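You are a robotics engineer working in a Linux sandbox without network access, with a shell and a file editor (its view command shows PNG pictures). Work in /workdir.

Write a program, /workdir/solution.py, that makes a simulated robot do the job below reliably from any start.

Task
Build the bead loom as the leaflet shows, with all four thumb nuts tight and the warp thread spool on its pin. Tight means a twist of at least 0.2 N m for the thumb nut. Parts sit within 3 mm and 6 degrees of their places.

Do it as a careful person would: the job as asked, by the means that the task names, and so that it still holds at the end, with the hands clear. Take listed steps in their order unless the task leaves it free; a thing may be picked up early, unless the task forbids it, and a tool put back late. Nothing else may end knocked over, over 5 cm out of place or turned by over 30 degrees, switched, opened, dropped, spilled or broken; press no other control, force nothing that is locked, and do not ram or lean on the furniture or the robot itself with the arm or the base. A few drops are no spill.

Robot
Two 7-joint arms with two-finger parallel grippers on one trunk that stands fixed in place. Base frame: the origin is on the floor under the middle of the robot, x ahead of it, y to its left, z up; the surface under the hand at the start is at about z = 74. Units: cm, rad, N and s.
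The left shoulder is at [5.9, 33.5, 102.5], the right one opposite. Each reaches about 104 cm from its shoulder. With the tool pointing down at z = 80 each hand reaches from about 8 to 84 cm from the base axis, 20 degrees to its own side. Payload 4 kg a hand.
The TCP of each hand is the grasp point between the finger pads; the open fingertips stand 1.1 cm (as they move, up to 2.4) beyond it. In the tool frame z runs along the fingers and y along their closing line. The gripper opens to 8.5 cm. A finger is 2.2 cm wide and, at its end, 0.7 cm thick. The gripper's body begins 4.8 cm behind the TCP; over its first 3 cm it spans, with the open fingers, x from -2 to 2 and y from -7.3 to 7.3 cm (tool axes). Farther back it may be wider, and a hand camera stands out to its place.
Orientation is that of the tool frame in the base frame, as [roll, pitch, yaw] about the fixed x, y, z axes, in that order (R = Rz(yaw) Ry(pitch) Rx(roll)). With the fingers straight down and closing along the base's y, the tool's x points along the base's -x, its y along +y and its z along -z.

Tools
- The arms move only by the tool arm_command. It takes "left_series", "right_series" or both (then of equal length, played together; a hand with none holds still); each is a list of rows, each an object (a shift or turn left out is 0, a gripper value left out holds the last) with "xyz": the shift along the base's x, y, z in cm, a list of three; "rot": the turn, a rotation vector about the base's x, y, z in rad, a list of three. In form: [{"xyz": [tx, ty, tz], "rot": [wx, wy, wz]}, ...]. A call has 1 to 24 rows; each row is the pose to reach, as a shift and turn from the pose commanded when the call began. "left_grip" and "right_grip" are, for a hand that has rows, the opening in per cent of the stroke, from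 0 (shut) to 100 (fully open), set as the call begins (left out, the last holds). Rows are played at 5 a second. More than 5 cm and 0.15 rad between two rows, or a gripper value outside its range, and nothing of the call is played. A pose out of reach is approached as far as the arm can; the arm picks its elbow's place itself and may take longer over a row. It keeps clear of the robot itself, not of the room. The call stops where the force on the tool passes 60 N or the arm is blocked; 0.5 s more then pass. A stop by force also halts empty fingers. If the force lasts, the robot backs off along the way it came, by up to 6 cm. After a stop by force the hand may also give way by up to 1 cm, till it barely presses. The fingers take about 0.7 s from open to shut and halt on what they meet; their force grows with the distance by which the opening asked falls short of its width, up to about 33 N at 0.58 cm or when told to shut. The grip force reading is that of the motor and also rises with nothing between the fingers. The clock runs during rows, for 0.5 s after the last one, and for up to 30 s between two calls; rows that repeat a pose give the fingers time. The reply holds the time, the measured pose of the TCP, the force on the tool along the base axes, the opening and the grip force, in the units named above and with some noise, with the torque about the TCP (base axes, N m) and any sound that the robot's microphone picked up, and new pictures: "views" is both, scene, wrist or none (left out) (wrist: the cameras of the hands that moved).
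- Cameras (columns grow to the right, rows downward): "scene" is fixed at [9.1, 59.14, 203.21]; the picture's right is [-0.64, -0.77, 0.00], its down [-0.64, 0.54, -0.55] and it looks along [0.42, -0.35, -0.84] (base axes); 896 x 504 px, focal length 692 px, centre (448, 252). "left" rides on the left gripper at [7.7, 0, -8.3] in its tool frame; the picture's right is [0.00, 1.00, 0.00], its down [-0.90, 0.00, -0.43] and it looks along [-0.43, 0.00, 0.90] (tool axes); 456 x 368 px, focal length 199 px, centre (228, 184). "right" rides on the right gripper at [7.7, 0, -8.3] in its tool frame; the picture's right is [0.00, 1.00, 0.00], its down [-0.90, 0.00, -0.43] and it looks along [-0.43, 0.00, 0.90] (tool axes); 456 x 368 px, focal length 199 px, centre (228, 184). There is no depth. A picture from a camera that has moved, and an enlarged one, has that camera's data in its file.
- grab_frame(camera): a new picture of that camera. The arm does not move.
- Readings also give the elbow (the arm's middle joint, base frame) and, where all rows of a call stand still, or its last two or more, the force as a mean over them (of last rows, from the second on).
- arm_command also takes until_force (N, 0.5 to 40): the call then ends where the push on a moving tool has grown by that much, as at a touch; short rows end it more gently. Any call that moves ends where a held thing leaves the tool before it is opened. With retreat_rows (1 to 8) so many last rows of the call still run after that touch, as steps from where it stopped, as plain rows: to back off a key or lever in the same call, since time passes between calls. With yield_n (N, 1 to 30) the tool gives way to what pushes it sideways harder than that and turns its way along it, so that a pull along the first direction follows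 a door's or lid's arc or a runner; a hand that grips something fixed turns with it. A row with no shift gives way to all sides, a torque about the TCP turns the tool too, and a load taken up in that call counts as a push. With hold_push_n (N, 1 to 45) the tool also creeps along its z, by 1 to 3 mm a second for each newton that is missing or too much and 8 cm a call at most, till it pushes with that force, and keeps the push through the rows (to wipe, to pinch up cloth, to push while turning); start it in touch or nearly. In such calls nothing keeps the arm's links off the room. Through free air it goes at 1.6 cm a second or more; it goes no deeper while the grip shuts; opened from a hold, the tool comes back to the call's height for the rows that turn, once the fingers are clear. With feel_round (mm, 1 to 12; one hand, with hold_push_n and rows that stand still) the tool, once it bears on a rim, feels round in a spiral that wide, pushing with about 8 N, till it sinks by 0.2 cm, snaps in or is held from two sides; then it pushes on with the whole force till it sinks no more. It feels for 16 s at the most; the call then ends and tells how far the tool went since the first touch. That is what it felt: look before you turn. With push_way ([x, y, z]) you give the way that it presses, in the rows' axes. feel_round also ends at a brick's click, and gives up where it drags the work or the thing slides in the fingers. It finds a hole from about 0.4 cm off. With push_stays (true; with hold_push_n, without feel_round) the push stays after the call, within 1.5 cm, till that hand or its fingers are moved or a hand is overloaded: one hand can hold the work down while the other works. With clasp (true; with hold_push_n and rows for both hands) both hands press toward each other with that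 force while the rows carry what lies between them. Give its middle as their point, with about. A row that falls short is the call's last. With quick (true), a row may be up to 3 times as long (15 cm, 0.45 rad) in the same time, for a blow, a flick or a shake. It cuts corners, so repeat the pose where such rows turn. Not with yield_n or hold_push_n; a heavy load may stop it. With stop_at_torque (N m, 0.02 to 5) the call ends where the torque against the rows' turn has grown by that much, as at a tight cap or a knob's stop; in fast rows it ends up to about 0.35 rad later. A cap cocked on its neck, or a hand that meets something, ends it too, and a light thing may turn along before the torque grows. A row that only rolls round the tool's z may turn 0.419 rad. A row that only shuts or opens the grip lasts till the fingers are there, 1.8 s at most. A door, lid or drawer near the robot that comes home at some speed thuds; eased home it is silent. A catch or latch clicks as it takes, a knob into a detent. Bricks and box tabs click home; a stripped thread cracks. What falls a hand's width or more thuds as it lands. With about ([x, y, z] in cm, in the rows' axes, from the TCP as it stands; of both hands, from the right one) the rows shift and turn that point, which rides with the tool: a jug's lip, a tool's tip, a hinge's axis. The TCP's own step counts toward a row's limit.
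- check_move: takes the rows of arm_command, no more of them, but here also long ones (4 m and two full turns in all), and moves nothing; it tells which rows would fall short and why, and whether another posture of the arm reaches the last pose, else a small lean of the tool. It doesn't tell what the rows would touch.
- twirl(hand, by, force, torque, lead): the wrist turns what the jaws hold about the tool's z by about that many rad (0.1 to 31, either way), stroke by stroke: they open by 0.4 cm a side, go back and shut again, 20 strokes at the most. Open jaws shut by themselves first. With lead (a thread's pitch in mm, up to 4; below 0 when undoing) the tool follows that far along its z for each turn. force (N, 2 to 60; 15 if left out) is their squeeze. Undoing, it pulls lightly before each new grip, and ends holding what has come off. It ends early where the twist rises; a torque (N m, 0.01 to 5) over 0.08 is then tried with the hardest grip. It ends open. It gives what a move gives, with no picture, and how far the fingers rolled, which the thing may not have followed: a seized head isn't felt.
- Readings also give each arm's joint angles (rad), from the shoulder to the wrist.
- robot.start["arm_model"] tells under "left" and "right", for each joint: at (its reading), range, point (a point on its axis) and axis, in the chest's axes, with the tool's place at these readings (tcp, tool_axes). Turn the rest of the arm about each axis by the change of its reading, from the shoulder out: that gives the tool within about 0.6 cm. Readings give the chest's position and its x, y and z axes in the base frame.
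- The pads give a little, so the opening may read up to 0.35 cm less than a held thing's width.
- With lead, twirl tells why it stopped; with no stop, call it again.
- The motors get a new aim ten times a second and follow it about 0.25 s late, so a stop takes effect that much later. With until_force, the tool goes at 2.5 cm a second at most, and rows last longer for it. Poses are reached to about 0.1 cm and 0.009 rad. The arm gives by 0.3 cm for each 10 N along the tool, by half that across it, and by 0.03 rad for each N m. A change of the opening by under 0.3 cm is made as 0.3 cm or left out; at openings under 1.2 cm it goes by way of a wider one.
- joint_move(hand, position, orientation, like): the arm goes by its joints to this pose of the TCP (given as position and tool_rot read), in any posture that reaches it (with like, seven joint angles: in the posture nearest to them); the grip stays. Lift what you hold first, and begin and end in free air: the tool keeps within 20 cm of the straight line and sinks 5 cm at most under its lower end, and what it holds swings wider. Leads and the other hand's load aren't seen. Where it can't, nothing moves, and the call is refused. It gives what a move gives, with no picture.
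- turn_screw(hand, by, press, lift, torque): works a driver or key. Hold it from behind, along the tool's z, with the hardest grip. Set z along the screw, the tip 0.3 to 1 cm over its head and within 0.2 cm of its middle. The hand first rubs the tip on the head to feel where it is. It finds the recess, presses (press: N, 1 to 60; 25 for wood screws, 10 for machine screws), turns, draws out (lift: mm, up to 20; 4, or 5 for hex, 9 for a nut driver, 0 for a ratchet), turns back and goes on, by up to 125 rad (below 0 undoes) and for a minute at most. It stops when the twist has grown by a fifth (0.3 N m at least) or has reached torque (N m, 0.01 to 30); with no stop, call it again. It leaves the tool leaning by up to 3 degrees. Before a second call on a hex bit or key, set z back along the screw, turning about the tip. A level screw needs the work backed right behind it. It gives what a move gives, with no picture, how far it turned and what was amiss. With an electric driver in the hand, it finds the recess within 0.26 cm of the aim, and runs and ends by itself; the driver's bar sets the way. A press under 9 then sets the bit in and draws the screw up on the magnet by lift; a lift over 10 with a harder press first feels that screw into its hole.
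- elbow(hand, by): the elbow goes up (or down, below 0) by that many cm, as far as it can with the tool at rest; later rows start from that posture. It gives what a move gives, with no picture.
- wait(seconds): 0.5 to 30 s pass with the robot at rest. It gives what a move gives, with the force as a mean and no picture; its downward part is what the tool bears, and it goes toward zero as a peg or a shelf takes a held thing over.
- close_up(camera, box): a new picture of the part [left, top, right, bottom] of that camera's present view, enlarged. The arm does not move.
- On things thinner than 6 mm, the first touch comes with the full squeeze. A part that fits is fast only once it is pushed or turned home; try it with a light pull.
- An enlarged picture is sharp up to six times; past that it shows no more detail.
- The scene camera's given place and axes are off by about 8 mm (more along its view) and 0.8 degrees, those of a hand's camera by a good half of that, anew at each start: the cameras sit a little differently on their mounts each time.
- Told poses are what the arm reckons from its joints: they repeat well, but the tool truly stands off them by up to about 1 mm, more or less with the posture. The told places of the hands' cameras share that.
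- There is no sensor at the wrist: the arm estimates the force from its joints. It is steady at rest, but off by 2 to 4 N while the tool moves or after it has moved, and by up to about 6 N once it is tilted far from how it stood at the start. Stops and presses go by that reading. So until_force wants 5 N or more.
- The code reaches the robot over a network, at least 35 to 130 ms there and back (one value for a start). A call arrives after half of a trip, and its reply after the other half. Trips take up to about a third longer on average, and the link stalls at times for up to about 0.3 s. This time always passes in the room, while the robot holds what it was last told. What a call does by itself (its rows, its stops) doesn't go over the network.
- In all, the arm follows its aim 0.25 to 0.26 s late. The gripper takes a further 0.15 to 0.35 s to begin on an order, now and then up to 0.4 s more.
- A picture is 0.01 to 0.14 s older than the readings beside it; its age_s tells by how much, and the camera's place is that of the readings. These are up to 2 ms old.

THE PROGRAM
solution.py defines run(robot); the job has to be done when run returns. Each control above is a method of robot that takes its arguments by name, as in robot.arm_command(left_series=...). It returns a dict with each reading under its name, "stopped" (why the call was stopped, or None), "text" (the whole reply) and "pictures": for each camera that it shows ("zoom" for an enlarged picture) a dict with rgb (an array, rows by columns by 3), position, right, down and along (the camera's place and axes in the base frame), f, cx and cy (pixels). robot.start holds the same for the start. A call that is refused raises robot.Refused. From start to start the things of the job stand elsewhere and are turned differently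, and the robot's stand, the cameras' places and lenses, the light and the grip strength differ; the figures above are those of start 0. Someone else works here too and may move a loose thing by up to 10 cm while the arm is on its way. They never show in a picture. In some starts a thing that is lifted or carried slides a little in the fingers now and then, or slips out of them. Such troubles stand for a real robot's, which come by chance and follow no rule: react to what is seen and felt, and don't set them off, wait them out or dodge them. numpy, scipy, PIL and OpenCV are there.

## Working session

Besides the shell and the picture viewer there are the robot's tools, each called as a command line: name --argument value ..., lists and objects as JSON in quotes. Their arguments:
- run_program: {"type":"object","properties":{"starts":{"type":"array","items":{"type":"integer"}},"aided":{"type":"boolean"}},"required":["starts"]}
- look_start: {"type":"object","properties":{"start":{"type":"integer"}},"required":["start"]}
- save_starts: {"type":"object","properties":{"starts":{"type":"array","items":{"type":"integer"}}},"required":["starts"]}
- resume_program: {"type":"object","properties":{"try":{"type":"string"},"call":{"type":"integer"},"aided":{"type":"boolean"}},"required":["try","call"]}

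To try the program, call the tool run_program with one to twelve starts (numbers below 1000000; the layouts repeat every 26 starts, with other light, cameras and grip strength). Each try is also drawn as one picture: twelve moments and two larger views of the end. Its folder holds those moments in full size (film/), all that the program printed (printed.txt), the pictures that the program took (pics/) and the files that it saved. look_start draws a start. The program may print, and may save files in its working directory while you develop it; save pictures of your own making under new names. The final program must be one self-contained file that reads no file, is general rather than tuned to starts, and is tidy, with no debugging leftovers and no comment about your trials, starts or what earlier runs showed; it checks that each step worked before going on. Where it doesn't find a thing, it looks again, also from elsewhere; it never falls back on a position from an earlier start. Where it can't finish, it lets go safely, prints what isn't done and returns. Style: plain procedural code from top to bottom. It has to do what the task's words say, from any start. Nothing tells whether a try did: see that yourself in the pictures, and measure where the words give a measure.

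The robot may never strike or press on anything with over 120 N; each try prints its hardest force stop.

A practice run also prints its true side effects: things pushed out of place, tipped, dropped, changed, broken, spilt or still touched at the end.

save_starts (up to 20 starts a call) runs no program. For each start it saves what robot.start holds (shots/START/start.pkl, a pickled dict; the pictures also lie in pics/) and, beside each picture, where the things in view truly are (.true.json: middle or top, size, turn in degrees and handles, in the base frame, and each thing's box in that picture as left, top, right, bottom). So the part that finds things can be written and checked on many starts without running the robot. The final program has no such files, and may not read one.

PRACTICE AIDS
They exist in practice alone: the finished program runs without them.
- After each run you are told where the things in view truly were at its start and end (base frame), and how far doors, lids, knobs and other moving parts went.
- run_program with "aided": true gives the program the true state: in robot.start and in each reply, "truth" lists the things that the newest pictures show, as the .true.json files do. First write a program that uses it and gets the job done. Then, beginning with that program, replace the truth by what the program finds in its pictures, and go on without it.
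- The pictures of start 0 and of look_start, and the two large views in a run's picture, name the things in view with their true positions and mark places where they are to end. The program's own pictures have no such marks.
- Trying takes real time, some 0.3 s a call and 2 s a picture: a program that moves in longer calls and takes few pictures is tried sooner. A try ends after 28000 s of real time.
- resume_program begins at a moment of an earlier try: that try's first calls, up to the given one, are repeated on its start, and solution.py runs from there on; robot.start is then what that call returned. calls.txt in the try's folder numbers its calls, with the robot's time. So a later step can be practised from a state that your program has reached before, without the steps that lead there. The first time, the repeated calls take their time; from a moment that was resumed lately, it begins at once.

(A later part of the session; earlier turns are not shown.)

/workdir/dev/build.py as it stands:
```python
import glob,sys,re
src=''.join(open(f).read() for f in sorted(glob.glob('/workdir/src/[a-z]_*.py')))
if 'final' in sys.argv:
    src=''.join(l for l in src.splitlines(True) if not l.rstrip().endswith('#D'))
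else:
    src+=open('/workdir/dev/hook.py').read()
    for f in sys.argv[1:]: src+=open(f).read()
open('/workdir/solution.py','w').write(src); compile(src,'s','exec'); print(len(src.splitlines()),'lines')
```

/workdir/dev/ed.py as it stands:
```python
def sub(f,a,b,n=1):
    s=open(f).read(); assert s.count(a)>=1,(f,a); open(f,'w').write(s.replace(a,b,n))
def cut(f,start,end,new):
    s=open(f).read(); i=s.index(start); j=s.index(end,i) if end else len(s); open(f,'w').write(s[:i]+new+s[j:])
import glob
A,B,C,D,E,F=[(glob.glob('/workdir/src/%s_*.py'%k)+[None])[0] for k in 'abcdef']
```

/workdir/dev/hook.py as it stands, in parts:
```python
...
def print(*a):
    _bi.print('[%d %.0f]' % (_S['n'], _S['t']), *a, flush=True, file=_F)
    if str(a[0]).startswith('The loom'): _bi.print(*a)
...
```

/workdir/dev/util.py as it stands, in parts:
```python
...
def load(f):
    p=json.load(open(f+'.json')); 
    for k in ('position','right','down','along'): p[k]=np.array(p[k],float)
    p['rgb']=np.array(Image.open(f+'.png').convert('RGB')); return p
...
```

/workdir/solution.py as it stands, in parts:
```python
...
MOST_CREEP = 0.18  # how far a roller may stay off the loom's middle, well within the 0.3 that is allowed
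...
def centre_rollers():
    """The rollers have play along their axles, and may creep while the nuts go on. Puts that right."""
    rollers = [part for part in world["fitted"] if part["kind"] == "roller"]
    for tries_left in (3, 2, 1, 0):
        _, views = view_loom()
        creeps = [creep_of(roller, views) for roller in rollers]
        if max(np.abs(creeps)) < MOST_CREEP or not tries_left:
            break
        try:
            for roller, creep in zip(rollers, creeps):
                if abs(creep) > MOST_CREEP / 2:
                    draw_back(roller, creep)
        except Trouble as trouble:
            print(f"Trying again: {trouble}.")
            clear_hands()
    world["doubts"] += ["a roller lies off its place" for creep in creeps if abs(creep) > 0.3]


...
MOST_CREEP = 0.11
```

run_program --starts '[1050,1051,1052,1053,1054,1055,1056,1057,1058,1059,1060,1061]' --aided true

```text
start 1050: the program ran to its end; ended at 3743 s after 1464 calls; force stops 0; side effects: lm nut2 on the floor; picture: runs/044_start1050/film.png
truly, at the start (base frame, cm): loom base middle [68.4, 7.3, 77.9], turned -86.0 degrees; loom side middle [73.8, 43.8, 76.0], turned 1.0 degrees; loom top rail middle [67.4, 29.7, 74.6], turned -2.0 degrees; warp roller middle [73.0, -35.5, 75.3], turned -105.0 degrees; spring bridge middle [73.8, -19.7, 75.7], turned 95.0 degrees; loom side middle [70.2, 52.4, 76.0], turned -169.0 degrees; loom top rail middle [75.9, 35.5, 74.6], turned 3.0 degrees; warp roller middle [82.3, -17.7, 75.3], turned -1.0 degrees; spring bridge middle [61.1, -30.2, 75.7], turned 179.0 degrees; warp thread spool middle [83.4, 5.7, 76.6], turned -135.0 degrees; thumb nut middle [55.5, -7.8, 74.8], turned -17.0 degrees; thumb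 nut middle [82.7, 17.1, 74.8], turned -4.0 degrees; thumb nut middle [56.1, -0.6, 74.8], turned 156.0 degrees; thumb nut middle [59.8, -17.7, 74.8], turned 90.0 degrees
truly, at the end (base frame, cm): loom base middle [65.8, 7.6, 77.9], turned -90.0 degrees; loom side middle [70.3, 10.3, 77.8], turned -90.0 degrees; loom top rail middle [70.3, 10.3, 80.4], turned -90.0 degrees; warp roller middle [65.8, 22.8, 79.3], turned -90.0 degrees; spring bridge middle [65.8, 1.1, 80.3], turned 90.0 degrees; loom side middle [61.3, 10.3, 77.8], turned 90.0 degrees; loom top rail middle [61.3, 10.2, 80.4], turned -90.0 degrees; warp roller middle [65.9, -2.2, 79.3], turned -90.0 degrees; spring bridge middle [65.8, 19.5, 80.3], turned 90.0 degrees; warp thread spool middle [83.4, 5.7, 76.6], turned -135.0 degrees; thumb nut middle [70.2, 14.8, 81.8], turned 81.0 degrees; thumb nut middle [61.2, 14.8, 81.8], turned 73.0 degrees; thumb nut middle [-33.4, 37.8, 0.8], turned -43.0 degrees; thumb nut middle [70.3, 5.8, 81.8], turned -179.0 degrees
The loom isn't finished: a nut couldn't be fitted; a nut isn't fitted; a spool isn't fitted.

start 1051: the program ran to its end; ended at 1971 s after 646 calls; force stops 0; side effects: none; picture: runs/044_start1051/film.png
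truly, at the start (base frame, cm): loom base middle [59.1, -2.8, 77.9], turned -88.0 degrees; loom side middle [55.8, 31.7, 76.0], turned 0.0 degrees; loom top rail middle [57.4, 18.4, 74.6], turned -1.0 degrees; warp roller middle [54.1, -28.6, 75.3], turned 97.0 degrees; spring bridge middle [52.4, -38.1, 75.7], turned -59.0 degrees; loom side middle [58.4, 44.3, 76.0], turned 147.0 degrees; loom top rail middle [63.8, 26.7, 74.6], turned -179.0 degrees; warp roller middle [69.6, -30.0, 75.3], turned 53.0 degrees; spring bridge middle [70.5, -43.9, 75.7], turned -136.0 degrees; warp thread spool middle [53.7, -45.6, 76.6], turned -26.0 degrees; thumb nut middle [45.3, 12.0, 74.8], turned 24.0 degrees; thumb nut middle [73.3, -21.1, 74.8], turned -163.0 degrees; thumb nut middle [74.3, -11.6, 74.8], turned -42.0 degrees; thumb nut middle [47.5, -14.2, 74.8], turned 147.0 degrees
truly, at the end (base frame, cm): loom base middle [59.0, -2.8, 77.9], turned -88.0 degrees; loom side middle [63.5, 0.2, 77.8], turned -88.0 degrees; loom top rail middle [54.5, -0.2, 80.4], turned -87.0 degrees; warp roller middle [59.5, -12.6, 79.3], turned 93.0 degrees; spring bridge middle [59.5, -9.3, 80.3], turned -88.0 degrees; loom side middle [54.5, -0.2, 77.8], turned 93.0 degrees; loom top rail middle [63.5, 0.2, 80.4], turned 92.0 degrees; warp roller middle [58.3, 12.4, 79.3], turned 92.0 degrees; spring bridge middle [58.6, 9.1, 80.3], turned -88.0 degrees; warp thread spool middle [59.7, -18.1, 78.4], turned 20.0 degrees; thumb nut middle [54.2, 4.2, 81.8], turned -71.0 degrees; thumb nut middle [63.2, 4.6, 81.8], turned -48.0 degrees; thumb nut middle [54.6, -4.8, 81.8], turned 52.0 degrees; thumb nut middle [63.6, -4.4, 81.8], turned -126.0 degrees
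The loom is built.

start 1052: the program ran to its end; ended at 2087 s after 715 calls; force stops 0; side effects: none; picture: runs/044_start1052/film.png
truly, at the start (base frame, cm): loom base middle [66.7, 0.7, 77.9], turned -90.0 degrees; loom side middle [61.2, 36.3, 76.0], turned -13.0 degrees; loom top rail middle [64.4, 21.5, 74.6], turned 0.0 degrees; warp roller middle [53.9, -14.2, 75.3], turned -147.0 degrees; spring bridge middle [66.7, -42.2, 75.7], turned 130.0 degrees; loom side middle [61.0, 49.3, 76.0], turned -10.0 degrees; loom top rail middle [63.7, 28.5, 74.6], turned -3.0 degrees; warp roller middle [56.7, -42.6, 75.3], turned -4.0 degrees; spring bridge middle [80.1, -26.3, 75.7], turned -176.0 degrees; warp thread spool middle [68.4, -24.2, 76.6], turned -112.0 degrees; thumb nut middle [53.9, -3.0, 74.8], turned 145.0 degrees; thumb nut middle [51.5, 5.6, 74.8], turned -158.0 degrees; thumb nut middle [65.8, -29.9, 74.8], turned -108.0 degrees; thumb nut middle [78.1, -3.5, 74.8], turned 142.0 degrees
truly, at the end (base frame, cm): loom base middle [63.1, 0.1, 77.9], turned -90.0 degrees; loom side middle [67.6, 2.9, 77.8], turned -90.0 degrees; loom top rail middle [67.5, 2.8, 80.4], turned -90.0 degrees; warp roller middle [63.2, 15.4, 79.3], turned -90.0 degrees; spring bridge middle [63.0, 12.1, 80.3], turned 90.0 degrees; loom side middle [58.6, 2.9, 77.8], turned -90.0 degrees; loom top rail middle [58.6, 2.8, 80.4], turned -90.0 degrees; warp roller middle [63.1, -9.5, 79.3], turned 90.0 degrees; spring bridge middle [63.1, -6.3, 80.3], turned 90.0 degrees; warp thread spool middle [63.2, -15.0, 78.4], turned -102.0 degrees; thumb nut middle [58.6, -1.7, 81.8], turned -23.0 degrees; thumb nut middle [67.6, 7.4, 81.8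], turned -59.0 degrees; thumb nut middle [67.6, -1.6, 81.8], turned -13.0 degrees; thumb nut middle [58.6, 7.3, 81.8], turned -138.0 degrees
The loom is built.

start 1053: the program ran to its end; ended at 2403 s after 672 calls; force stops 0; side effects: none; picture: runs/044_start1053/film.png
truly, at the start (base frame, cm): loom base middle [68.1, 8.6, 77.9], turned 89.0 degrees; loom side middle [73.6, 42.8, 76.0], turned 180.0 degrees; loom top rail middle [66.7, 55.6, 74.6], turned 12.0 degrees; warp roller middle [83.6, -4.4, 75.3], turned -52.0 degrees; spring bridge middle [80.8, -18.4, 75.7], turned -80.0 degrees; loom side middle [68.0, 46.3, 76.0], turned 0.0 degrees; loom top rail middle [72.8, 36.2, 74.6], turned -170.0 degrees; warp roller middle [72.5, -41.7, 75.3], turned -96.0 degrees; spring bridge middle [70.0, -27.7, 75.7], turned 128.0 degrees; warp thread spool middle [57.4, -20.8, 76.6], turned 110.0 degrees; thumb nut middle [63.4, -17.3, 74.8], turned -109.0 degrees; thumb nut middle [57.2, 3.6, 74.8], turned 126.0 degrees; thumb nut middle [55.0, 21.8, 74.8], turned -87.0 degrees; thumb nut middle [69.9, -13.8, 74.8], turned -17.0 degrees
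truly, at the end (base frame, cm): loom base middle [63.4, 9.1, 77.9], turned 93.0 degrees; loom side middle [59.1, 6.1, 77.8], turned 93.0 degrees; loom top rail middle [59.1, 6.2, 80.4], turned -87.0 degrees; warp roller middle [63.0, 18.8, 79.3], turned -88.0 degrees; spring bridge middle [63.2, 15.5, 80.3], turned -87.0 degrees; loom side middle [68.1, 6.5, 77.8], turned -87.0 degrees; loom top rail middle [68.1, 6.5, 80.4], turned 92.0 degrees; warp roller middle [64.2, -6.2, 79.3], turned -87.0 degrees; spring bridge middle [64.0, -2.8, 80.3], turned 92.0 degrees; warp thread spool middle [62.7, 24.3, 78.4], turned 178.0 degrees; thumb nut middle [59.3, 1.6, 81.8], turned -3.0 degrees; thumb nut middle [67.8, 11.1, 81.8], turned -122.0 degrees; thumb nut middle [68.3, 2.1, 81.8], turned -25.0 degrees; thumb nut middle [58.9, 10.6, 81.8], turned 93.0 degrees
The loom is built.

start 1054: the program ran to its end; ended at 2142 s after 584 calls; force stops 0; side effects: none; picture: runs/044_start1054/film.png
truly, at the start (base frame, cm): loom base middle [63.8, 11.8, 77.9], turned -86.0 degrees; loom side middle [58.1, 47.2, 76.0], turned 180.0 degrees; loom top rail middle [60.2, 33.5, 74.6], turned 0.0 degrees; warp roller middle [78.2, 18.9, 75.3], turned -155.0 degrees; spring bridge middle [48.0, -11.0, 75.7], turned -11.0 degrees; loom side middle [63.3, 59.2, 76.0], turned 154.0 degrees; loom top rail middle [73.6, 41.5, 74.6], turned -5.0 degrees; warp roller middle [71.6, -29.7, 75.3], turned -13.0 degrees; spring bridge middle [48.0, 3.4, 75.7], turned 49.0 degrees; warp thread spool middle [58.6, -21.4, 76.6], turned 111.0 degrees; thumb nut middle [45.7, 17.3, 74.8], turned -83.0 degrees; thumb nut middle [48.2, 21.9, 74.8], turned 97.0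 degrees; thumb nut middle [49.1, 27.9, 74.8], turned 166.0 degrees; thumb nut middle [59.9, -12.1, 74.8], turned -154.0 degrees
truly, at the end (base frame, cm): loom base middle [63.8, 11.6, 77.9], turned -87.0 degrees; loom side middle [68.2, 14.5, 77.8], turned 93.0 degrees; loom top rail middle [59.2, 14.1, 80.4], turned -87.0 degrees; warp roller middle [63.0, 26.7, 79.3], turned -87.0 degrees; spring bridge middle [63.2, 23.4, 80.3], turned 93.0 degrees; loom side middle [59.2, 14.1, 77.8], turned 93.0 degrees; loom top rail middle [68.1, 14.5, 80.4], turned -88.0 degrees; warp roller middle [64.3, 1.8, 79.3], turned -87.0 degrees; spring bridge middle [64.1, 5.1, 80.3], turned 93.0 degrees; warp thread spool middle [64.5, -3.6, 78.4], turned 136.0 degrees; thumb nut middle [59.4, 9.6, 81.8], turned -6.0 degrees; thumb nut middle [68.3, 10.1, 81.8], turned 177.0 degrees; thumb nut middle [67.9, 19.1, 81.8], turned -115.0 degrees; thumb nut middle [58.9, 18.6, 81.8], turned -36.0 degrees
The loom is built.

start 1055: the program ran to its end; ended at 1565 s after 470 calls; force stops 0; side effects: none; picture: runs/044_start1055/film.png
truly, at the start (base frame, cm): loom base middle [63.5, -0.3, 77.9], turned -103.0 degrees; loom side middle [57.3, 53.7, 76.0], turned 161.0 degrees; loom top rail middle [58.7, 23.6, 74.6], turned -4.0 degrees; warp roller middle [79.4, -30.3, 75.3], turned 80.0 degrees; spring bridge middle [54.0, -23.9, 75.7], turned 87.0 degrees; loom side middle [57.5, 42.7, 76.0], turned 2.0 degrees; loom top rail middle [66.4, 35.7, 74.6], turned -9.0 degrees; warp roller middle [65.3, -29.8, 75.3], turned -174.0 degrees; spring bridge middle [48.7, -39.0, 75.7], turned 40.0 degrees; warp thread spool middle [57.4, -40.4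, 76.6], turned -106.0 degrees; thumb nut middle [48.5, 7.8, 74.8], turned 61.0 degrees; thumb nut middle [59.5, 28.7, 74.8], turned 172.0 degrees; thumb nut middle [46.7, -5.7, 74.8], turned 179.0 degrees; thumb nut middle [46.1, -15.0, 74.8], turned -118.0 degrees
truly, at the end (base frame, cm): loom base middle [63.5, -0.2, 77.9], turned -103.0 degrees; loom side middle [59.8, 3.5, 77.8], turned 77.0 degrees; loom top rail middle [68.6, 1.4, 80.4], turned -104.0 degrees; warp roller middle [61.3, -9.8, 79.3], turned 77.0 degrees; spring bridge middle [66.5, 11.3, 80.3], turned 76.0 degrees; loom side middle [68.6, 1.3, 77.8], turned -103.0 degrees; loom top rail middle [59.8, 3.5, 80.4], turned -103.0 degrees; warp roller middle [67.0, 14.6, 79.3], turned -104.0 degrees; spring bridge middle [62.1, -6.6, 80.3], turned 77.0 degrees; warp thread spool middle [60.1, -15.1, 78.4], turned -78.0 degrees; thumb nut middle [69.6, 5.8, 81.8], turned 146.0 degrees; thumb nut middle [60.8, 7.9, 81.8], turned -120.0 degrees; thumb nut middle [67.5, -3.0, 81.8], turned -106.0 degrees; thumb nut middle [58.8, -0.9, 81.8], turned -31.0 degrees
The loom is built.

start 1056: the program ran to its end; ended at 2408 s after 688 calls; force stops 0; side effects: none; picture: runs/044_start1056/film.png
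truly, at the start (base frame, cm): loom base middle [59.2, -0.1, 77.9], turned 92.0 degrees; loom side middle [56.1, 35.6, 76.0], turned 9.0 degrees; loom top rail middle [63.7, 24.4, 74.6], turned 3.0 degrees; warp roller middle [72.2, -8.2, 75.3], turned 159.0 degrees; spring bridge middle [47.7, -41.1, 75.7], turned 6.0 degrees; loom side middle [58.9, 45.2, 76.0], turned -164.0 degrees; loom top rail middle [60.2, 28.7, 74.6], turned 0.0 degrees; warp roller middle [71.4, -40.1, 75.3], turned -98.0 degrees; spring bridge middle [59.0, -28.1, 75.7], turned -59.0 degrees; warp thread spool middle [43.2, -31.1, 76.6], turned -73.0 degrees; thumb nut middle [79.2, 9.5, 74.8], turned 115.0 degrees; thumb nut middle [47.5, 14.3, 74.8], turned -45.0 degrees; thumb nut middle [46.3, -4.9, 74.8], turned -114.0 degrees; thumb nut middle [69.8, -24.1, 74.8], turned 123.0 degrees
truly, at the end (base frame, cm): loom base middle [59.4, 0.2, 77.9], turned 92.0 degrees; loom side middle [64.0, -2.3, 77.8], turned -88.0 degrees; loom top rail middle [64.0, -2.4, 80.4], turned -88.0 degrees; warp roller middle [59.1, 10.0, 79.3], turned 92.0 degrees; spring bridge middle [59.2, 6.7, 80.3], turned 92.0 degrees; loom side middle [55.0, -2.7, 77.8], turned 92.0 degrees; loom top rail middle [55.0, -2.7, 80.4], turned -88.0 degrees; warp roller middle [59.9, -15.0, 79.3], turned -88.0 degrees; spring bridge middle [59.9, -11.6, 80.3], turned -88.0 degrees; warp thread spool middle [58.9, 15.4, 78.4], turned 81.0 degrees; thumb nut middle [54.8, 1.8, 81.8], turned 171.0 degrees; thumb nut middle [63.8, 2.1, 81.8], turned 43.0 degrees; thumb nut middle [64.1, -6.9, 81.8], turned -47.0 degrees; thumb nut middle [55.1, -7.2, 81.8], turned -126.0 degrees
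The loom is built.

start 1057: the program ran to its end; ended at 1617 s after 494 calls; force stops 0; side effects: none; picture: runs/044_start1057/film.png
truly, at the start (base frame, cm): loom base middle [67.6, 11.7, 77.9], turned -80.0 degrees; loom side middle [68.8, 45.2, 76.0], turned -172.0 degrees; loom top rail middle [65.2, 33.5, 74.6], turned 0.0 degrees; warp roller middle [80.3, -13.4, 75.3], turned -83.0 degrees; spring bridge middle [50.9, -25.6, 75.7], turned -61.0 degrees; loom side middle [62.8, 59.9, 76.0], turned 36.0 degrees; loom top rail middle [68.9, 37.6, 74.6], turned -2.0 degrees; warp roller middle [63.9, -19.5, 75.3], turned -147.0 degrees; spring bridge middle [79.6, -25.2, 75.7], turned 87.0 degrees; warp thread spool middle [64.4, -33.5, 76.6], turned 111.0 degrees; thumb nut middle [48.0, 12.0, 74.8], turned 83.0 degrees; thumb nut middle [54.8, 10.5, 74.8], turned 174.0 degrees; thumb nut middle [50.3, -4.2, 74.8], turned -147.0 degrees; thumb nut middle [49.9, -10.9, 74.8], turned -160.0 degrees
truly, at the end (base frame, cm): loom base middle [67.8, 11.9, 77.9], turned -80.0 degrees; loom side middle [71.8, 15.4, 77.8], turned 100.0 degrees; loom top rail middle [71.8, 15.4, 80.4], turned -80.0 degrees; warp roller middle [65.2, 27.0, 79.3], turned -80.0 degrees; spring bridge middle [65.8, 23.8, 80.3], turned -80.0 degrees; loom side middle [62.9, 13.9, 77.8], turned -80.0 degrees; loom top rail middle [62.9, 13.9, 80.4], turned -80.0 degrees; warp roller middle [69.4, 2.4, 79.3], turned -80.0 degrees; spring bridge middle [69.0, 5.7, 80.3], turned 100.0 degrees; warp thread spool middle [70.4, -3.0, 78.4], turned 138.0 degrees; thumb nut middle [71.0, 19.8, 81.8], turned 180.0 degrees; thumb nut middle [72.5, 10.9,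 81.8], turned -94.0 degrees; thumb nut middle [63.6, 9.4, 81.8], turned -54.0 degrees; thumb nut middle [62.1, 18.3, 81.8], turned -53.0 degrees
The loom is built.

start 1058: the program ran to its end; ended at 2168 s after 619 calls; force stops 0; side effects: none; picture: runs/044_start1058/film.png
truly, at the start (base frame, cm): loom base middle [62.5, 1.3, 77.9], turned -89.0 degrees; loom side middle [68.3, 37.9, 76.0], turned -4.0 degrees; loom top rail middle [70.8, 23.6, 74.6], turned 4.0 degrees; warp roller middle [79.2, -2.1, 75.3], turned 158.0 degrees; spring bridge middle [68.4, -49.0, 75.7], turned 54.0 degrees; loom side middle [68.9, 51.8, 76.0], turned -1.0 degrees; loom top rail middle [70.8, 31.1, 74.6], turned -171.0 degrees; warp roller middle [79.7, -31.2, 75.3], turned 13.0 degrees; spring bridge middle [53.4, -39.5, 75.7], turned -25.0 degrees; warp thread spool middle [61.7, -29.1, 76.6], turned 123.0 degrees; thumb nut middle [48.5, 18.8, 74.8], turned 71.0 degrees; thumb nut middle [50.4, -5.7, 74.8], turned 140.0 degrees; thumb nut middle [74.2, 9.8, 74.8], turned 84.0 degrees; thumb nut middle [50.4, -13.9, 74.8], turned 173.0 degrees
truly, at the end (base frame, cm): loom base middle [62.5, 1.4, 77.9], turned -89.0 degrees; loom side middle [67.0, 4.2, 77.8], turned -89.0 degrees; loom top rail middle [67.0, 4.1, 80.4], turned -89.0 degrees; warp roller middle [62.7, -8.4, 79.3], turned 91.0 degrees; spring bridge middle [62.5, 13.3, 80.3], turned 91.0 degrees; loom side middle [58.1, 4.0, 77.8], turned -89.0 degrees; loom top rail middle [58.1, 4.0, 80.4], turned 91.0 degrees; warp roller middle [62.3, 16.6, 79.3], turned 91.0 degrees; spring bridge middle [62.7, -5.0, 80.3], turned -89.0 degrees; warp thread spool middle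 [62.8, -13.9, 78.4], turned 150.0 degrees; thumb nut middle [66.9, 8.7, 81.8], turned 139.0 degrees; thumb nut middle [67.1, -0.3, 81.8], turned -139.0 degrees; thumb nut middle [57.9, 8.6, 81.8], turned 143.0 degrees; thumb nut middle [58.1, -0.4, 81.8], turned -102.0 degrees
The loom is built.

start 1059: the program ran to its end; ended at 2078 s after 590 calls; force stops 0; side effects: none; picture: runs/044_start1059/film.png
truly, at the start (base frame, cm): loom base middle [57.4, -0.9, 77.9], turned -86.0 degrees; loom side middle [60.5, 34.6, 76.0], turned -178.0 degrees; loom top rail middle [58.4, 22.9, 74.6], turned 2.0 degrees; warp roller middle [71.7, -13.3, 75.3], turned -157.0 degrees; spring bridge middle [62.9, -32.7, 75.7], turned -22.0 degrees; loom side middle [60.5, 45.6, 76.0], turned 11.0 degrees; loom top rail middle [57.5, 28.8, 74.6], turned 8.0 degrees; warp roller middle [49.9, -31.2, 75.3], turned -94.0 degrees; spring bridge middle [45.7, -41.2, 75.7], turned -38.0 degrees; warp thread spool middle [40.4, -8.3, 76.6], turned 129.0 degrees; thumb nut middle [40.4, -16.1, 74.8], turned -82.0 degrees; thumb nut middle [45.8, -0.2, 74.8], turned 145.0 degrees; thumb nut middle [74.6, -23.8, 74.8], turned 108.0 degrees; thumb nut middle [45.2, 9.4, 74.8], turned -105.0 degrees; loom leaflet middle [87.9, 6.2, 87.3], turned -90.0 degrees
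truly, at the end (base frame, cm): loom base middle [57.3, -0.8, 77.9], turned -85.0 degrees; loom side middle [61.6, 2.2, 77.8], turned 95.0 degrees; loom top rail middle [61.5, 2.2, 80.4], turned -85.0 degrees; warp roller middle [56.0, 14.3, 79.3], turned -86.0 degrees; spring bridge middle [57.8, -7.3, 80.3], turned -86.0 degrees; loom side middle [52.6, 1.5, 77.8], turned -85.0 degrees; loom top rail middle [52.6, 1.5, 80.4], turned -85.0 degrees; warp roller middle [58.1, -10.6, 79.3], turned -86.0 degrees; spring bridge middle [56.3, 11.0, 80.3], turned -86.0 degrees; warp thread spool middle [58.6, -16.0, 78.4], turned 118.0 degrees; thumb nut middle [52.9, -3.0, 81.8], turned 14.0 degrees; thumb nut middle [61.9, -2.2, 81.8], turned -142.0 degrees; thumb nut middle [52.2, 6.0, 81.8], turned -134.0 degrees; thumb nut middle [61.1, 6.7, 81.8], turned -27.0 degrees
The loom is built.

start 1060: the program ran to its end; ended at 1685 s after 482 calls; force stops 0; side effects: none; picture: runs/044_start1060/film.png
truly, at the start (base frame, cm): loom base middle [59.6, 12.7, 77.9], turned -88.0 degrees; loom side middle [58.2, 43.6, 76.0], turned 5.0 degrees; loom top rail middle [58.9, 34.7, 74.6], turned 0.0 degrees; warp roller middle [79.7, -8.3, 75.3], turned 147.0 degrees; spring bridge middle [46.2, -8.9, 75.7], turned 42.0 degrees; loom side middle [56.6, 54.5, 76.0], turned -7.0 degrees; loom top rail middle [60.2, 38.7, 74.6], turned 0.0 degrees; warp roller middle [60.4, -15.0, 75.3], turned -128.0 degrees; spring bridge middle [58.2, -28.3, 75.7], turned -114.0 degrees; warp thread spool middle [76.6, -21.9, 76.6], turned -16.0 degrees; thumb nut middle [71.3, 27.7, 74.8], turned 42.0 degrees; thumb nut middle [73.3, 20.6, 74.8], turned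 -98.0 degrees; thumb nut middle [47.1, -20.2, 74.8], turned -174.0 degrees; thumb nut middle [48.4, 2.0, 74.8], turned 40.0 degrees; loom leaflet middle [91.0, 22.7, 87.3], turned -103.0 degrees
truly, at the end (base frame, cm): loom base middle [59.5, 12.8, 77.9], turned -88.0 degrees; loom side middle [63.9, 15.6, 77.8], turned -88.0 degrees; loom top rail middle [63.8, 15.6, 80.4], turned -88.0 degrees; warp roller middle [59.1, 28.0, 79.3], turned 92.0 degrees; spring bridge middle [59.7, 6.3, 80.3], turned 92.0 degrees; loom side middle [54.9, 15.4, 77.8], turned -88.0 degrees; loom top rail middle [54.9, 15.3, 80.4], turned -88.0 degrees; warp roller middle [59.8, 3.0, 79.3], turned -88.0 degrees; spring bridge middle [59.2, 24.7, 80.3], turned -89.0 degrees; warp thread spool middle [59.9, -2.4, 78.4], turned 10.0 degrees; thumb nut middle [64.0, 11.2, 81.8], turned 114.0 degrees; thumb nut middle [54.8, 19.9, 81.8], turned -24.0 degrees; thumb nut middle [55.0, 10.9, 81.8], turned -64.0 degrees; thumb nut middle [63.7, 20.1, 81.8], turned 142.0 degrees
The loom is built.

start 1061: the program ran to its end; ended at 1848 s after 600 calls; force stops 0; side effects: none; picture: runs/044_start1061/film.png
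truly, at the start (base frame, cm): loom base middle [73.2, 5.8, 77.9], turned 98.0 degrees; loom side middle [73.1, 56.5, 76.0], turned -167.0 degrees; loom top rail middle [60.9, 27.4, 74.6], turned 1.0 degrees; warp roller middle [64.4, -17.9, 75.3], turned -84.0 degrees; spring bridge middle [68.3, -26.5, 75.7], turned -105.0 degrees; loom side middle [80.1, 41.1, 76.0], turned 174.0 degrees; loom top rail middle [62.3, 34.1, 74.6], turned 9.0 degrees; warp roller middle [87.4, -24.8, 75.3], turned -125.0 degrees; spring bridge middle [50.2, 1.6, 75.7], turned -32.0 degrees; warp thread spool middle [58.6, -29.1, 76.6], turned -111.0 degrees; thumb nut middle [53.1, 23.4, 74.8], turned -95.0 degrees; thumb nut middle [57.9, 43.4, 74.8], turned 104.0 degrees; thumb nut middle [57.8, 6.8, 74.8], turned -134.0 degrees; thumb nut middle [56.3, 16.2, 74.8], turned -14.0 degrees
truly, at the end (base frame, cm): loom base middle [60.6, 4.8, 77.9], turned 109.0 degrees; loom side middle [65.7, 3.7, 77.8], turned 109.0 degrees; loom top rail middle [65.7, 3.7, 80.4], turned -71.0 degrees; warp roller middle [57.3, 14.1, 79.3], turned -71.0 degrees; spring bridge middle [58.5, 11.0, 80.3], turned -71.0 degrees; loom side middle [57.2, 0.7, 77.8], turned 109.0 degrees; loom top rail middle [57.3, 0.7, 80.4], turned -71.0 degrees; warp roller middle [65.6, -9.6, 79.3], turned 109.0 degrees; spring bridge middle [64.5, -6.4, 80.3], turned -71.0 degrees; warp thread spool middle [55.5, 19.2, 78.4], turned -33.0 degrees; thumb nut middle [58.7, -3.5, 81.8], turned -55.0 degrees; thumb nut middle [55.8, 5.0, 81.8], turned 155.0 degrees; thumb nut middle [67.2, -0.6, 81.8], turned -46.0 degrees; thumb nut middle [64.3, 7.9, 81.8], turned 52.0 degrees
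The loom is built.
```

```bash
cd /workdir; for d in runs/044*; do echo $d; grep -h "creep\|drawn\|Trying again\|SLID\|SOUND\|short\|met some" $d/log.txt | cut -c1-110 | head -24; done; python3 dev/tol5.py 044
```

```text
runs/044_start1050
[242 494] Trying again: the rail has slipped out of the fingers.
[330 673]    SOUND ['heard: thud']
[331 674]    SOUND ['heard: thud, thud, thud']
[331 674] Trying again: the nut has slipped out of the fingers.
[476 1187] Trying again: the nut has slipped out of the fingers.
runs/044_start1051
[147 316]    SLID
[225 446] Trying again: the rail has slipped out of the fingers.
[250 499]    met something [ 0.042 -0.055  0.937] [-1.   0.6  0.5]
[250 499] Trying again: the fingers didn't get hold of the rail.
[347 864] Trying again: the nut has slipped out of the fingers.
[375 924] Trying again: the nut has slipped out of the fingers.
[404 985]    SLID
[605 1891]    creep -0.11 0.83 0.95 -12.5
[605 1891]    creep -0.07 0.83 0.93 12.5
[613 1905]    drawn right 0.0 [0.9 0.1 3.2]
[624 1924]    drawn left 0.0 [ 1.1 -0.6  1.3]
[635 1947]    creep -0.01 0.84 0.95 -12.5
[635 1947]    creep 0.04 0.84 0.92 12.5
runs/044_start1052
[191 386]    SLID
[213 441] Trying again: the bridge doesn't go in.
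[257 532] Trying again: the bridge doesn't go in.
[301 621] Trying again: the bridge doesn't go in.
[472 1094] Trying again: the fingers didn't get hold of the nut.
[704 2064]    creep -0.05 0.89 0.96 12.5
[704 2064]    creep 0.03 0.89 0.91 -12.5
runs/044_start1053
[643 2348]    creep -0.05 0.80 0.93 12.5
[643 2348]    creep 0.16 0.80 0.92 -12.5
[651 2362]    drawn left 0.0 [1.1 2.  0.4]
[661 2380]    creep -0.05 0.80 0.93 12.5
[661 2380]    creep 0.04 0.80 0.90 -12.5
runs/044_start1054
[188 389] Trying again: there is no room to take the rail.
[573 2120]    creep -0.04 0.81 0.96 -12.5
[573 2120]    creep -0.03 0.81 0.94 12.5
runs/044_start1055
[429 1487]    creep -0.25 0.80 0.90 12.5
[429 1487]    creep -0.14 0.80 0.94 -12.5
[438 1505]    drawn left 0.0 [-0.2  2.7  1.1]
[449 1526]    drawn right 0.0 [0.5 1.  0.1]
[459 1543]    creep -0.08 0.79 0.92 12.5
[459 1543]    creep -0.04 0.79 0.93 -12.5
runs/044_start1056
[325 914] Trying again: the fingers didn't get hold of the nut.
[647 2329]    creep 0.21 0.86 0.94 12.5
[647 2329]    creep 0.14 0.86 0.94 -12.5
[656 2347]    drawn right 0.0 [ 0.4 -1.7  2.5]
[667 2367]    drawn left 0.0 [-0.1  1.3  0.9]
[677 2385]    creep 0.01 0.87 0.93 12.5
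[677 2385]    creep 0.01 0.87 0.93 -12.5
runs/044_start1057
[77 191] Trying again: the side has slipped out of the fingers.
[455 1550]    creep -0.19 0.74 0.91 -12.5
[455 1550]    creep -0.09 0.74 0.94 12.5
[463 1563]    drawn left 0.0 [ 0.6 -0.9 -0.1]
[473 1578]    drawn left 0.0 [-1.7 -1.2  0.3]
[483 1595]    creep -0.03 0.76 0.92 -12.5
[483 1595]    creep -0.03 0.76 0.93 12.5
runs/044_start1058
[578 2089]    creep -0.15 0.81 0.92 -12.5
[578 2089]    creep -0.13 0.81 0.96 12.5
[587 2107]    drawn right 0.0 [-0.2  2.5  1.5]
[598 2126]    drawn left 0.0 [ 0.5 -0.8 -0.7]
[608 2144]    creep 0.01 0.80 0.93 -12.5
[608 2144]    creep -0.01 0.80 0.95 12.5
runs/044_start1059
[549 1998]    creep -0.12 0.88 0.95 -12.5
[549 1998]    creep -0.09 0.88 0.95 12.5
[557 2012]    drawn right 0.0 [ 1.3  0.4 -1.2]
[568 2031]    drawn left 0.0 [-0.6 -1.8  0.4]
[579 2054]    creep -0.01 0.76 0.96 -12.5
[579 2054]    creep -0.04 0.76 0.95 12.5
runs/044_start1060
[471 1663]    creep -0.10 0.81 0.91 -12.5
[471 1663]    creep -0.05 0.81 0.94 12.5
runs/044_start1061
[173 376] Trying again: the side has slipped out of the fingers.
[226 487] Trying again: the roller has slipped out of the fingers.
[589 1825]    creep 0.05 0.80 0.93 12.5
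[589 1825]    creep -0.01 0.80 0.90 -12.5
side 22 noise 0.33 mean 0.38 sd 0.44 x mean -0.04 sd 0.60 noise 0.36 P>3 0.000
[-0.5 -0.4  0.   0.   0.   0.1  0.1  0.1  0.2  0.2  0.3  0.4  0.4  0.5  0.6  0.7  0.8  0.8  0.8  1.   1.1  1.1]
rail 22 noise 0.33 mean 0.23 sd 0.53 x mean -0.16 sd 0.61 noise 0.36 P>3 0.000
[-1.  -0.9 -0.4 -0.2 -0.2 -0.   0.   0.1  0.1  0.2  0.2  0.4  0.4  0.4  0.4  0.5  0.5  0.6  0.8  1.   1.1  1.1]
roller 22 noise 0.45 mean 0.17 sd 0.60 x mean -0.13 sd 0.70 noise 0.34 P>3 0.000
[-1.2 -0.9 -0.6 -0.4 -0.3  0.   0.   0.1  0.1  0.1  0.2  0.2  0.3  0.3  0.3  0.4  0.5  0.6  0.6  0.9  0.9  1.6]
bridge 22 noise 0.40 mean 0.66 sd 0.79 x mean -0.23 sd 0.73 noise 0.34 P>3 0.006
[-0.6 -0.6 -0.4  0.   0.1  0.1  0.3  0.4  0.4  0.5  0.5  0.6  0.6  0.6  0.7  0.9  0.9  1.4  1.5  1.7  2.3  2.3]
```

```bash
cd /workdir && grep -n "slipped" runs/044_start1050/log.txt; n=$(grep -n "nut has slipped" runs/044_start1050/log.txt | head -1 | cut -d: -f1); sed -n "$((n-12)),$((n+12))p" runs/044_start1050/log.txt | cut -c1-200; python3 - <<'EOF'
import pickle,numpy as np
np.set_printoptions(precision=1,suppress=True,linewidth=200)
T=pickle.load(open('/workdir/runs/044_start1050/trace.pkl','rb')); last=None
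import re
ns=[int(re.match(r'\[(\d+)',l).group(1)) for l in open('/workdir/runs/044_start1050/log.txt') if 'nut has slipped' in l]
for n,k,st,nf,t,arms in T:
    if any(-6<n-m<4 for m in ns): print(n,k,'/'.join(st[-5:]),[x[1] for x in t if 'nut' in x[0] and x[1][2]!=81.8],[a[0][:3,3] for a in arms.values()])
EOF
```

```text
111:[242 494] Trying again: the rail has slipped out of the fingers.
144:[331 674] Trying again: the nut has slipped out of the fingers.
180:[476 1187] Trying again: the nut has slipped out of the fingers.
[310 633]    loom 0.88 0.88 0.88 [-0.026  0.023] 0.0006 [0.009 0.009]
[312 636]    miss [-0.012 -0.013] [ 0.002  0.001 -0.   ]
[313 637]    pushed 0 left 2.28 [-0.032 -0.033] [-0.4  2.1  0.6]
[315 644]    pushed 0.2 left 0.87 [0.028 0.067] [-0.8  1.6  0. ]
[317 650]    pushed 0.35 left 0.23 [-0.032  0.057] [-0.7  4.6 -0.9]
[321 655]    loom 0.92 0.92 0.92 [-0.048  0.042] 0.0013 [0.014 0.008]
[321 655]    seated 0.98 [ 0.01  -0.022  0.   ] [-0.    -0.    -0.003]
[321 655] fit nut left cost 0.00 [56.089 -0.657 74.8  ] -> [70.235 14.449] 4.35 3.55
[324 660]    seen nut True 0.89 [56.021 -0.671 74.8  ] [-0.069 -0.015 -0.   ]
[328 669]    grip left nut 2.56 [-0.004 -0.011 -0.024] [ 0.004  0.004 -0.003] [0.419, 1.009, -0.363, 1.215, 0.377, 0.979, -0.538]
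[330 673]    SOUND ['heard: thud']
[331 674]    SOUND ['heard: thud, thud, thud']
[331 674] Trying again: the nut has slipped out of the fingers.
[340 695]    loom 0.89 0.89 0.89 [ 0.212 -0.115] 0.0017 [0.008 0.005]
[350 716]    strays nut [(array([67. , -1.9, 80.8]), 0.052), (array([67.2, -1.9, 80.8]), 0.035)]
[374 767]    loom 0.81 0.80 0.81 [-0.037  0.047] -0.0015 [0.009 0.007]
[387 794]    strays nut [(array([63.1, -2.9, 80.5]), -0.02), (array([63.2, -2.4, 80.3]), -0.023)]
[387 794] fit nut left cost 0.00 [55.474 -7.829 74.8  ] -> [70.302 14.624] 3.65 3.55
[390 805]    seen nut True 0.77 [55.45  -7.888 74.8  ] [-0.025 -0.059 -0.   ]
[394 814]    grip left nut 2.56 [ 0.012 -0.04  -0.034] [-0.004  0.002 -0.001] [0.478, 1.124, -0.529, 1.009, 0.524, 1.126, -0.429]
[397 821]    held 0.90 0.88 [0.001 0.024] -0.031 [0.039 0.062 0.058] w 2.56
[399 823]    held 0.90 0.87 [0.001 0.035] -0.031 [0.039 0.061 0.056] w 2.56
[399 823]    loom 0.80 0.80 0.80 [0.059 0.101] 0.0012 [0.009 0.008]
[401 825]    held 0.90 0.88 [0.    0.036] -0.013 [0.039 0.064 0.058] w 2.56
[401 825]    loom 0.79 0.79 0.79 [-0.001 -0.005] -0.0001 [0.007 0.007]
326 arm_command take/close_on/set_opening/play/call [[55.5, -7.8, 74.8], [82.7, 17.1, 74.8], [56.1, -0.6, 74.8], [59.8, -17.7, 74.8]] [array([56. , -0.6, 87.2]), array([ 50., -44., 102.])]
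327 arm_command close_on/press/follow/play/call [[55.5, -7.8, 74.8], [82.7, 17.1, 74.8], [56.1, -0.6, 74.8], [59.8, -17.7, 74.8]] [array([56.1, -0.6, 87.2]), array([ 50., -44., 102.])]
328 arm_command take/close_on/set_opening/play/call [[55.5, -7.8, 74.8], [82.7, 17.1, 74.8], [56.1, -0.6, 74.8], [59.8, -17.7, 74.8]] [array([56. , -0.7, 76.8]), array([ 50., -44., 102.])]
329 arm_command rise/go/follow/play/call [[55.5, -7.8, 74.8], [82.7, 17.1, 74.8], [56.1, -0.6, 85.3], [59.8, -17.7, 74.8]] [array([56. , -0.7, 76.8]), array([ 50., -44., 102.])]
330 arm_command must_go/go/follow/play/call [[55.5, -7.8, 74.8], [82.7, 17.1, 74.8], [33.7, 15.2, 32.1], [59.8, -17.7, 74.8]] [array([56.1, -0.7, 87.3]), array([ 50., -44., 102.])]
331 wait must_go/go/follow/play/call [[55.5, -7.8, 74.8], [82.7, 17.1, 74.8], [-33.4, 37.8, 0.8], [59.8, -17.7, 74.8]] [array([61.5,  9.1, 89. ]), array([ 50., -44., 102.])]
332 arm_command next_move/search/set_opening/play/call [[55.5, -7.8, 74.8], [82.7, 17.1, 74.8], [-33.4, 37.8, 0.8], [59.8, -17.7, 74.8]] [array([61.5,  9. , 89. ]), array([ 50., -44., 102.])]
333 arm_command must_go/go/follow/play/call [[55.5, -7.8, 74.8], [82.7, 17.1, 74.8], [-33.4, 37.8, 0.8], [59.8, -17.7, 74.8]] [array([61.5,  9. , 89. ]), array([ 50., -44., 102.])]
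334 arm_command must_go/go/follow/play/call [[55.5, -7.8, 74.8], [82.7, 17.1, 74.8], [-33.4, 37.8, 0.8], [59.8, -17.7, 74.8]] [array([ 50. ,  44. , 102.1]), array([ 50. , -43.9, 102. ])]
471 arm_command must_go/go/follow/play/call [[82.7, 17.1, 74.8], [-33.4, 37.8, 0.8], [55.1, -13.0, 74.8]] [array([ 55. , -12.9,  87.2]), array([ 50., -44., 102.])]
472 arm_command take/close_on/set_opening/play/call [[82.7, 17.1, 74.8], [-33.4, 37.8, 0.8], [55.1, -13.0, 74.8]] [array([ 55. , -13.1,  87.3]), array([ 50., -44., 102.])]
473 arm_command close_on/press/follow/play/call [[82.7, 17.1, 74.8], [-33.4, 37.8, 0.8], [55.1, -13.0, 74.8]] [array([ 55. , -13.1,  87.3]), array([ 50., -44., 102.])]
474 arm_command take/close_on/set_opening/play/call [[82.7, 17.1, 74.8], [-33.4, 37.8, 0.8], [55.0, -13.0, 74.8]] [array([ 55. , -13.1,  76.8]), array([ 50., -44., 102.])]
475 arm_command rise/go/follow/play/call [[82.7, 17.1, 74.8], [-33.4, 37.8, 0.8], [55.4, -11.9, 75.6]] [array([ 55. , -13.1,  76.8]), array([ 50., -44., 102.])]
476 wait rise/go/follow/play/call [[82.7, 17.1, 74.8], [-33.4, 37.8, 0.8], [55.9, -10.8, 74.8]] [array([ 55. , -13.1,  87.2]), array([ 50., -44., 102.])]
477 arm_command next_move/search/set_opening/play/call [[82.7, 17.1, 74.8], [-33.4, 37.8, 0.8], [55.9, -10.8, 74.8]] [array([ 55. , -13.1,  87.2]), array([ 50., -44., 102.])]
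478 arm_command must_go/go/follow/play/call [[82.7, 17.1, 74.8], [-33.4, 37.8, 0.8], [55.9, -10.8, 74.8]] [array([ 55. , -13.1,  87.2]), array([ 50., -44., 102.])]
479 arm_command must_go/go/follow/play/call [[82.7, 17.1, 74.8], [-33.4, 37.8, 0.8], [55.9, -10.8, 74.8]] [array([ 50.,  44., 102.]), array([ 50., -44., 102.])]
```

```bash
cd /workdir && cat > /tmp/e5.py <<'EOF'
exec(open('/workdir/dev/ed.py').read())
sub(F, "if abs(creep) > MOST_CREEP / 2:", "if abs(creep) >= MOST_CREEP:")
EOF
python3 /tmp/e5.py && grep -c "drawn" runs/044*/log.txt | awk -F: '{s+=$2} END{print s" draw-backs"}'; rm -rf src_045 && cp -r src src_045 && python3 dev/build.py final && cp solution.py solution_final_045.py && grep -n "#D\|NUTS\|truth\|open(\|pickle" solution.py; awk 'length>120' solution.py | wc -l; sed -n '1,30p' solution.py; sed -n '/^def view_loom/,$p' solution.py
```

```text
13 draw-backs
2042 lines
0
"""Builds the bead loom: sides, rollers, bridges, top rails, thumb nuts, spool.

Lengths are in cm and angles in rad. A pose is a 4 x 4 matrix in the robot's base frame.
The parts are found by fitting their outlines to the pictures of the hand cameras.
"""
from functools import lru_cache
from itertools import product

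import cv2
import numpy as np
from scipy import ndimage
from scipy.linalg import block_diag
from scipy.spatial.transform import Rotation

# ---------------------------------------------------------------- poses

UP = np.array([0.0, 0.0, 1.0])


def make_pose(position=(0, 0, 0), turn=(0, 0, 0)):
    """A pose from a position and a rotation vector."""
    pose = np.eye(4)
    pose[:3, :3] = Rotation.from_rotvec(np.array(turn, float)).as_matrix()
    pose[:3, 3] = position
    return pose


def inverse(pose):
    return np.linalg.inv(pose)

def view_loom():
    """Measures the whole loom from above. Gives the hand that looked, and its views."""
    hand = nearer_hand(centre_of(world["base"]))
    set_opening(hand, STROKE)
    views = views_of(hand, centre_of(world["base"]), height=24)
    locate_loom(views, anywhere=True)
    return hand, views


def creep_of(roller, views):
    """How far a fitted roller lies off the loom's middle, as measured against the base and the nuts."""
    firm = [world["base"]] + [part for part in world["fitted"] if part["kind"] == "nut"]
    frame, seen = joined(firm), dict(roller)
    confirm(views, frame, without(all_things(), *firm), reaches=(0.3, 0.15))
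    confirm(views, seen, without(all_things(), roller), (0.3, 0.1, 0, 0, 0, 0.01), (0.5, 0.3, 0.15))
    return (inverse(frame["pose"]) @ seen["pose"])[1, 3] if min(frame["score"], seen["score"]) > 0.45 else 0


def draw_back(roller, creep):
    """Takes a fitted roller by a knob and draws it along its axle to the loom's middle."""
    by_knob = make_grasp(2.56, (-7.05, 0, -0.8), 0)
    hand, grasp, place = plan_touch("roller", shifted(roller["seat"], (0, creep, 0)), [by_knob], 0.5)
    take_turn(hand)
    set_opening(hand, STROKE)
    travel(hand, overhead("roller", world["base"]["pose"] @ place, grasp))
    check_loom(hand, [look(hand)])
    if close_on(hand, "roller", world["base"]["pose"] @ place, grasp, 3.6):
        go(hand, shifted(arms[hand]["aim"], -creep * world["base"]["pose"][:3, 1]), 0.1)
    let_go(hand, 3.6)


def centre_rollers():
    """The rollers have play along their axles, and may creep while the nuts go on. Puts that right."""
    rollers = [part for part in world["fitted"] if part["kind"] == "roller"]
    for tries_left in (3, 2, 1, 0):
        _, views = view_loom()
        creeps = [creep_of(roller, views) for roller in rollers]
        if max(np.abs(creeps)) < MOST_CREEP or not tries_left:
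            break
        try:
            for roller, creep in zip(rollers, creeps):
                if abs(creep) >= MOST_CREEP:
                    draw_back(roller, creep)
        except Trouble as trouble:
            print(f"Trying again: {trouble}.")
            clear_hands()
    world["doubts"] += ["a roller lies off its place" for creep in creeps if abs(creep) > 0.3]


def inspect_loom():
    """Takes a last look at the whole loom, and notes the parts that don't show in their seats."""
    hand, views = view_loom()
    for part in world["fitted"]:
        match = colour_match(views, part, all_things()) or 0
        if match < 0.3:  # from above, it may be hidden or lost in a glare
            match = colour_match(views_of(hand, centre_of(part), (-2, 0, 2), 18, 12), part, all_things())
        if match is not None and match < 0.3:
            world["doubts"].append(f"a {part['kind']} doesn't show in its seat")


def run(robot):
    try:
        get_ready(robot)
        build()
        centre_rollers()
        inspect_loom()
    except Trouble as trouble:
        world["doubts"].append(str(trouble))
        clear_hands()
    for hand in HANDS:
        try:
            park(hand)
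            if not arms[hand]["held"]:
                set_opening(hand, STROKE)
        except Trouble as trouble:
            print(f"The hand stays where it is: {trouble}.")
    undone = world["doubts"] + [f"a {kind} isn't fitted" for kind, seats, _ in STEPS for seat in seats
                                if not is_filled(seat)]
    print(f"The loom isn't finished: {'; '.join(undone)}." if undone else "The loom is built.")
```

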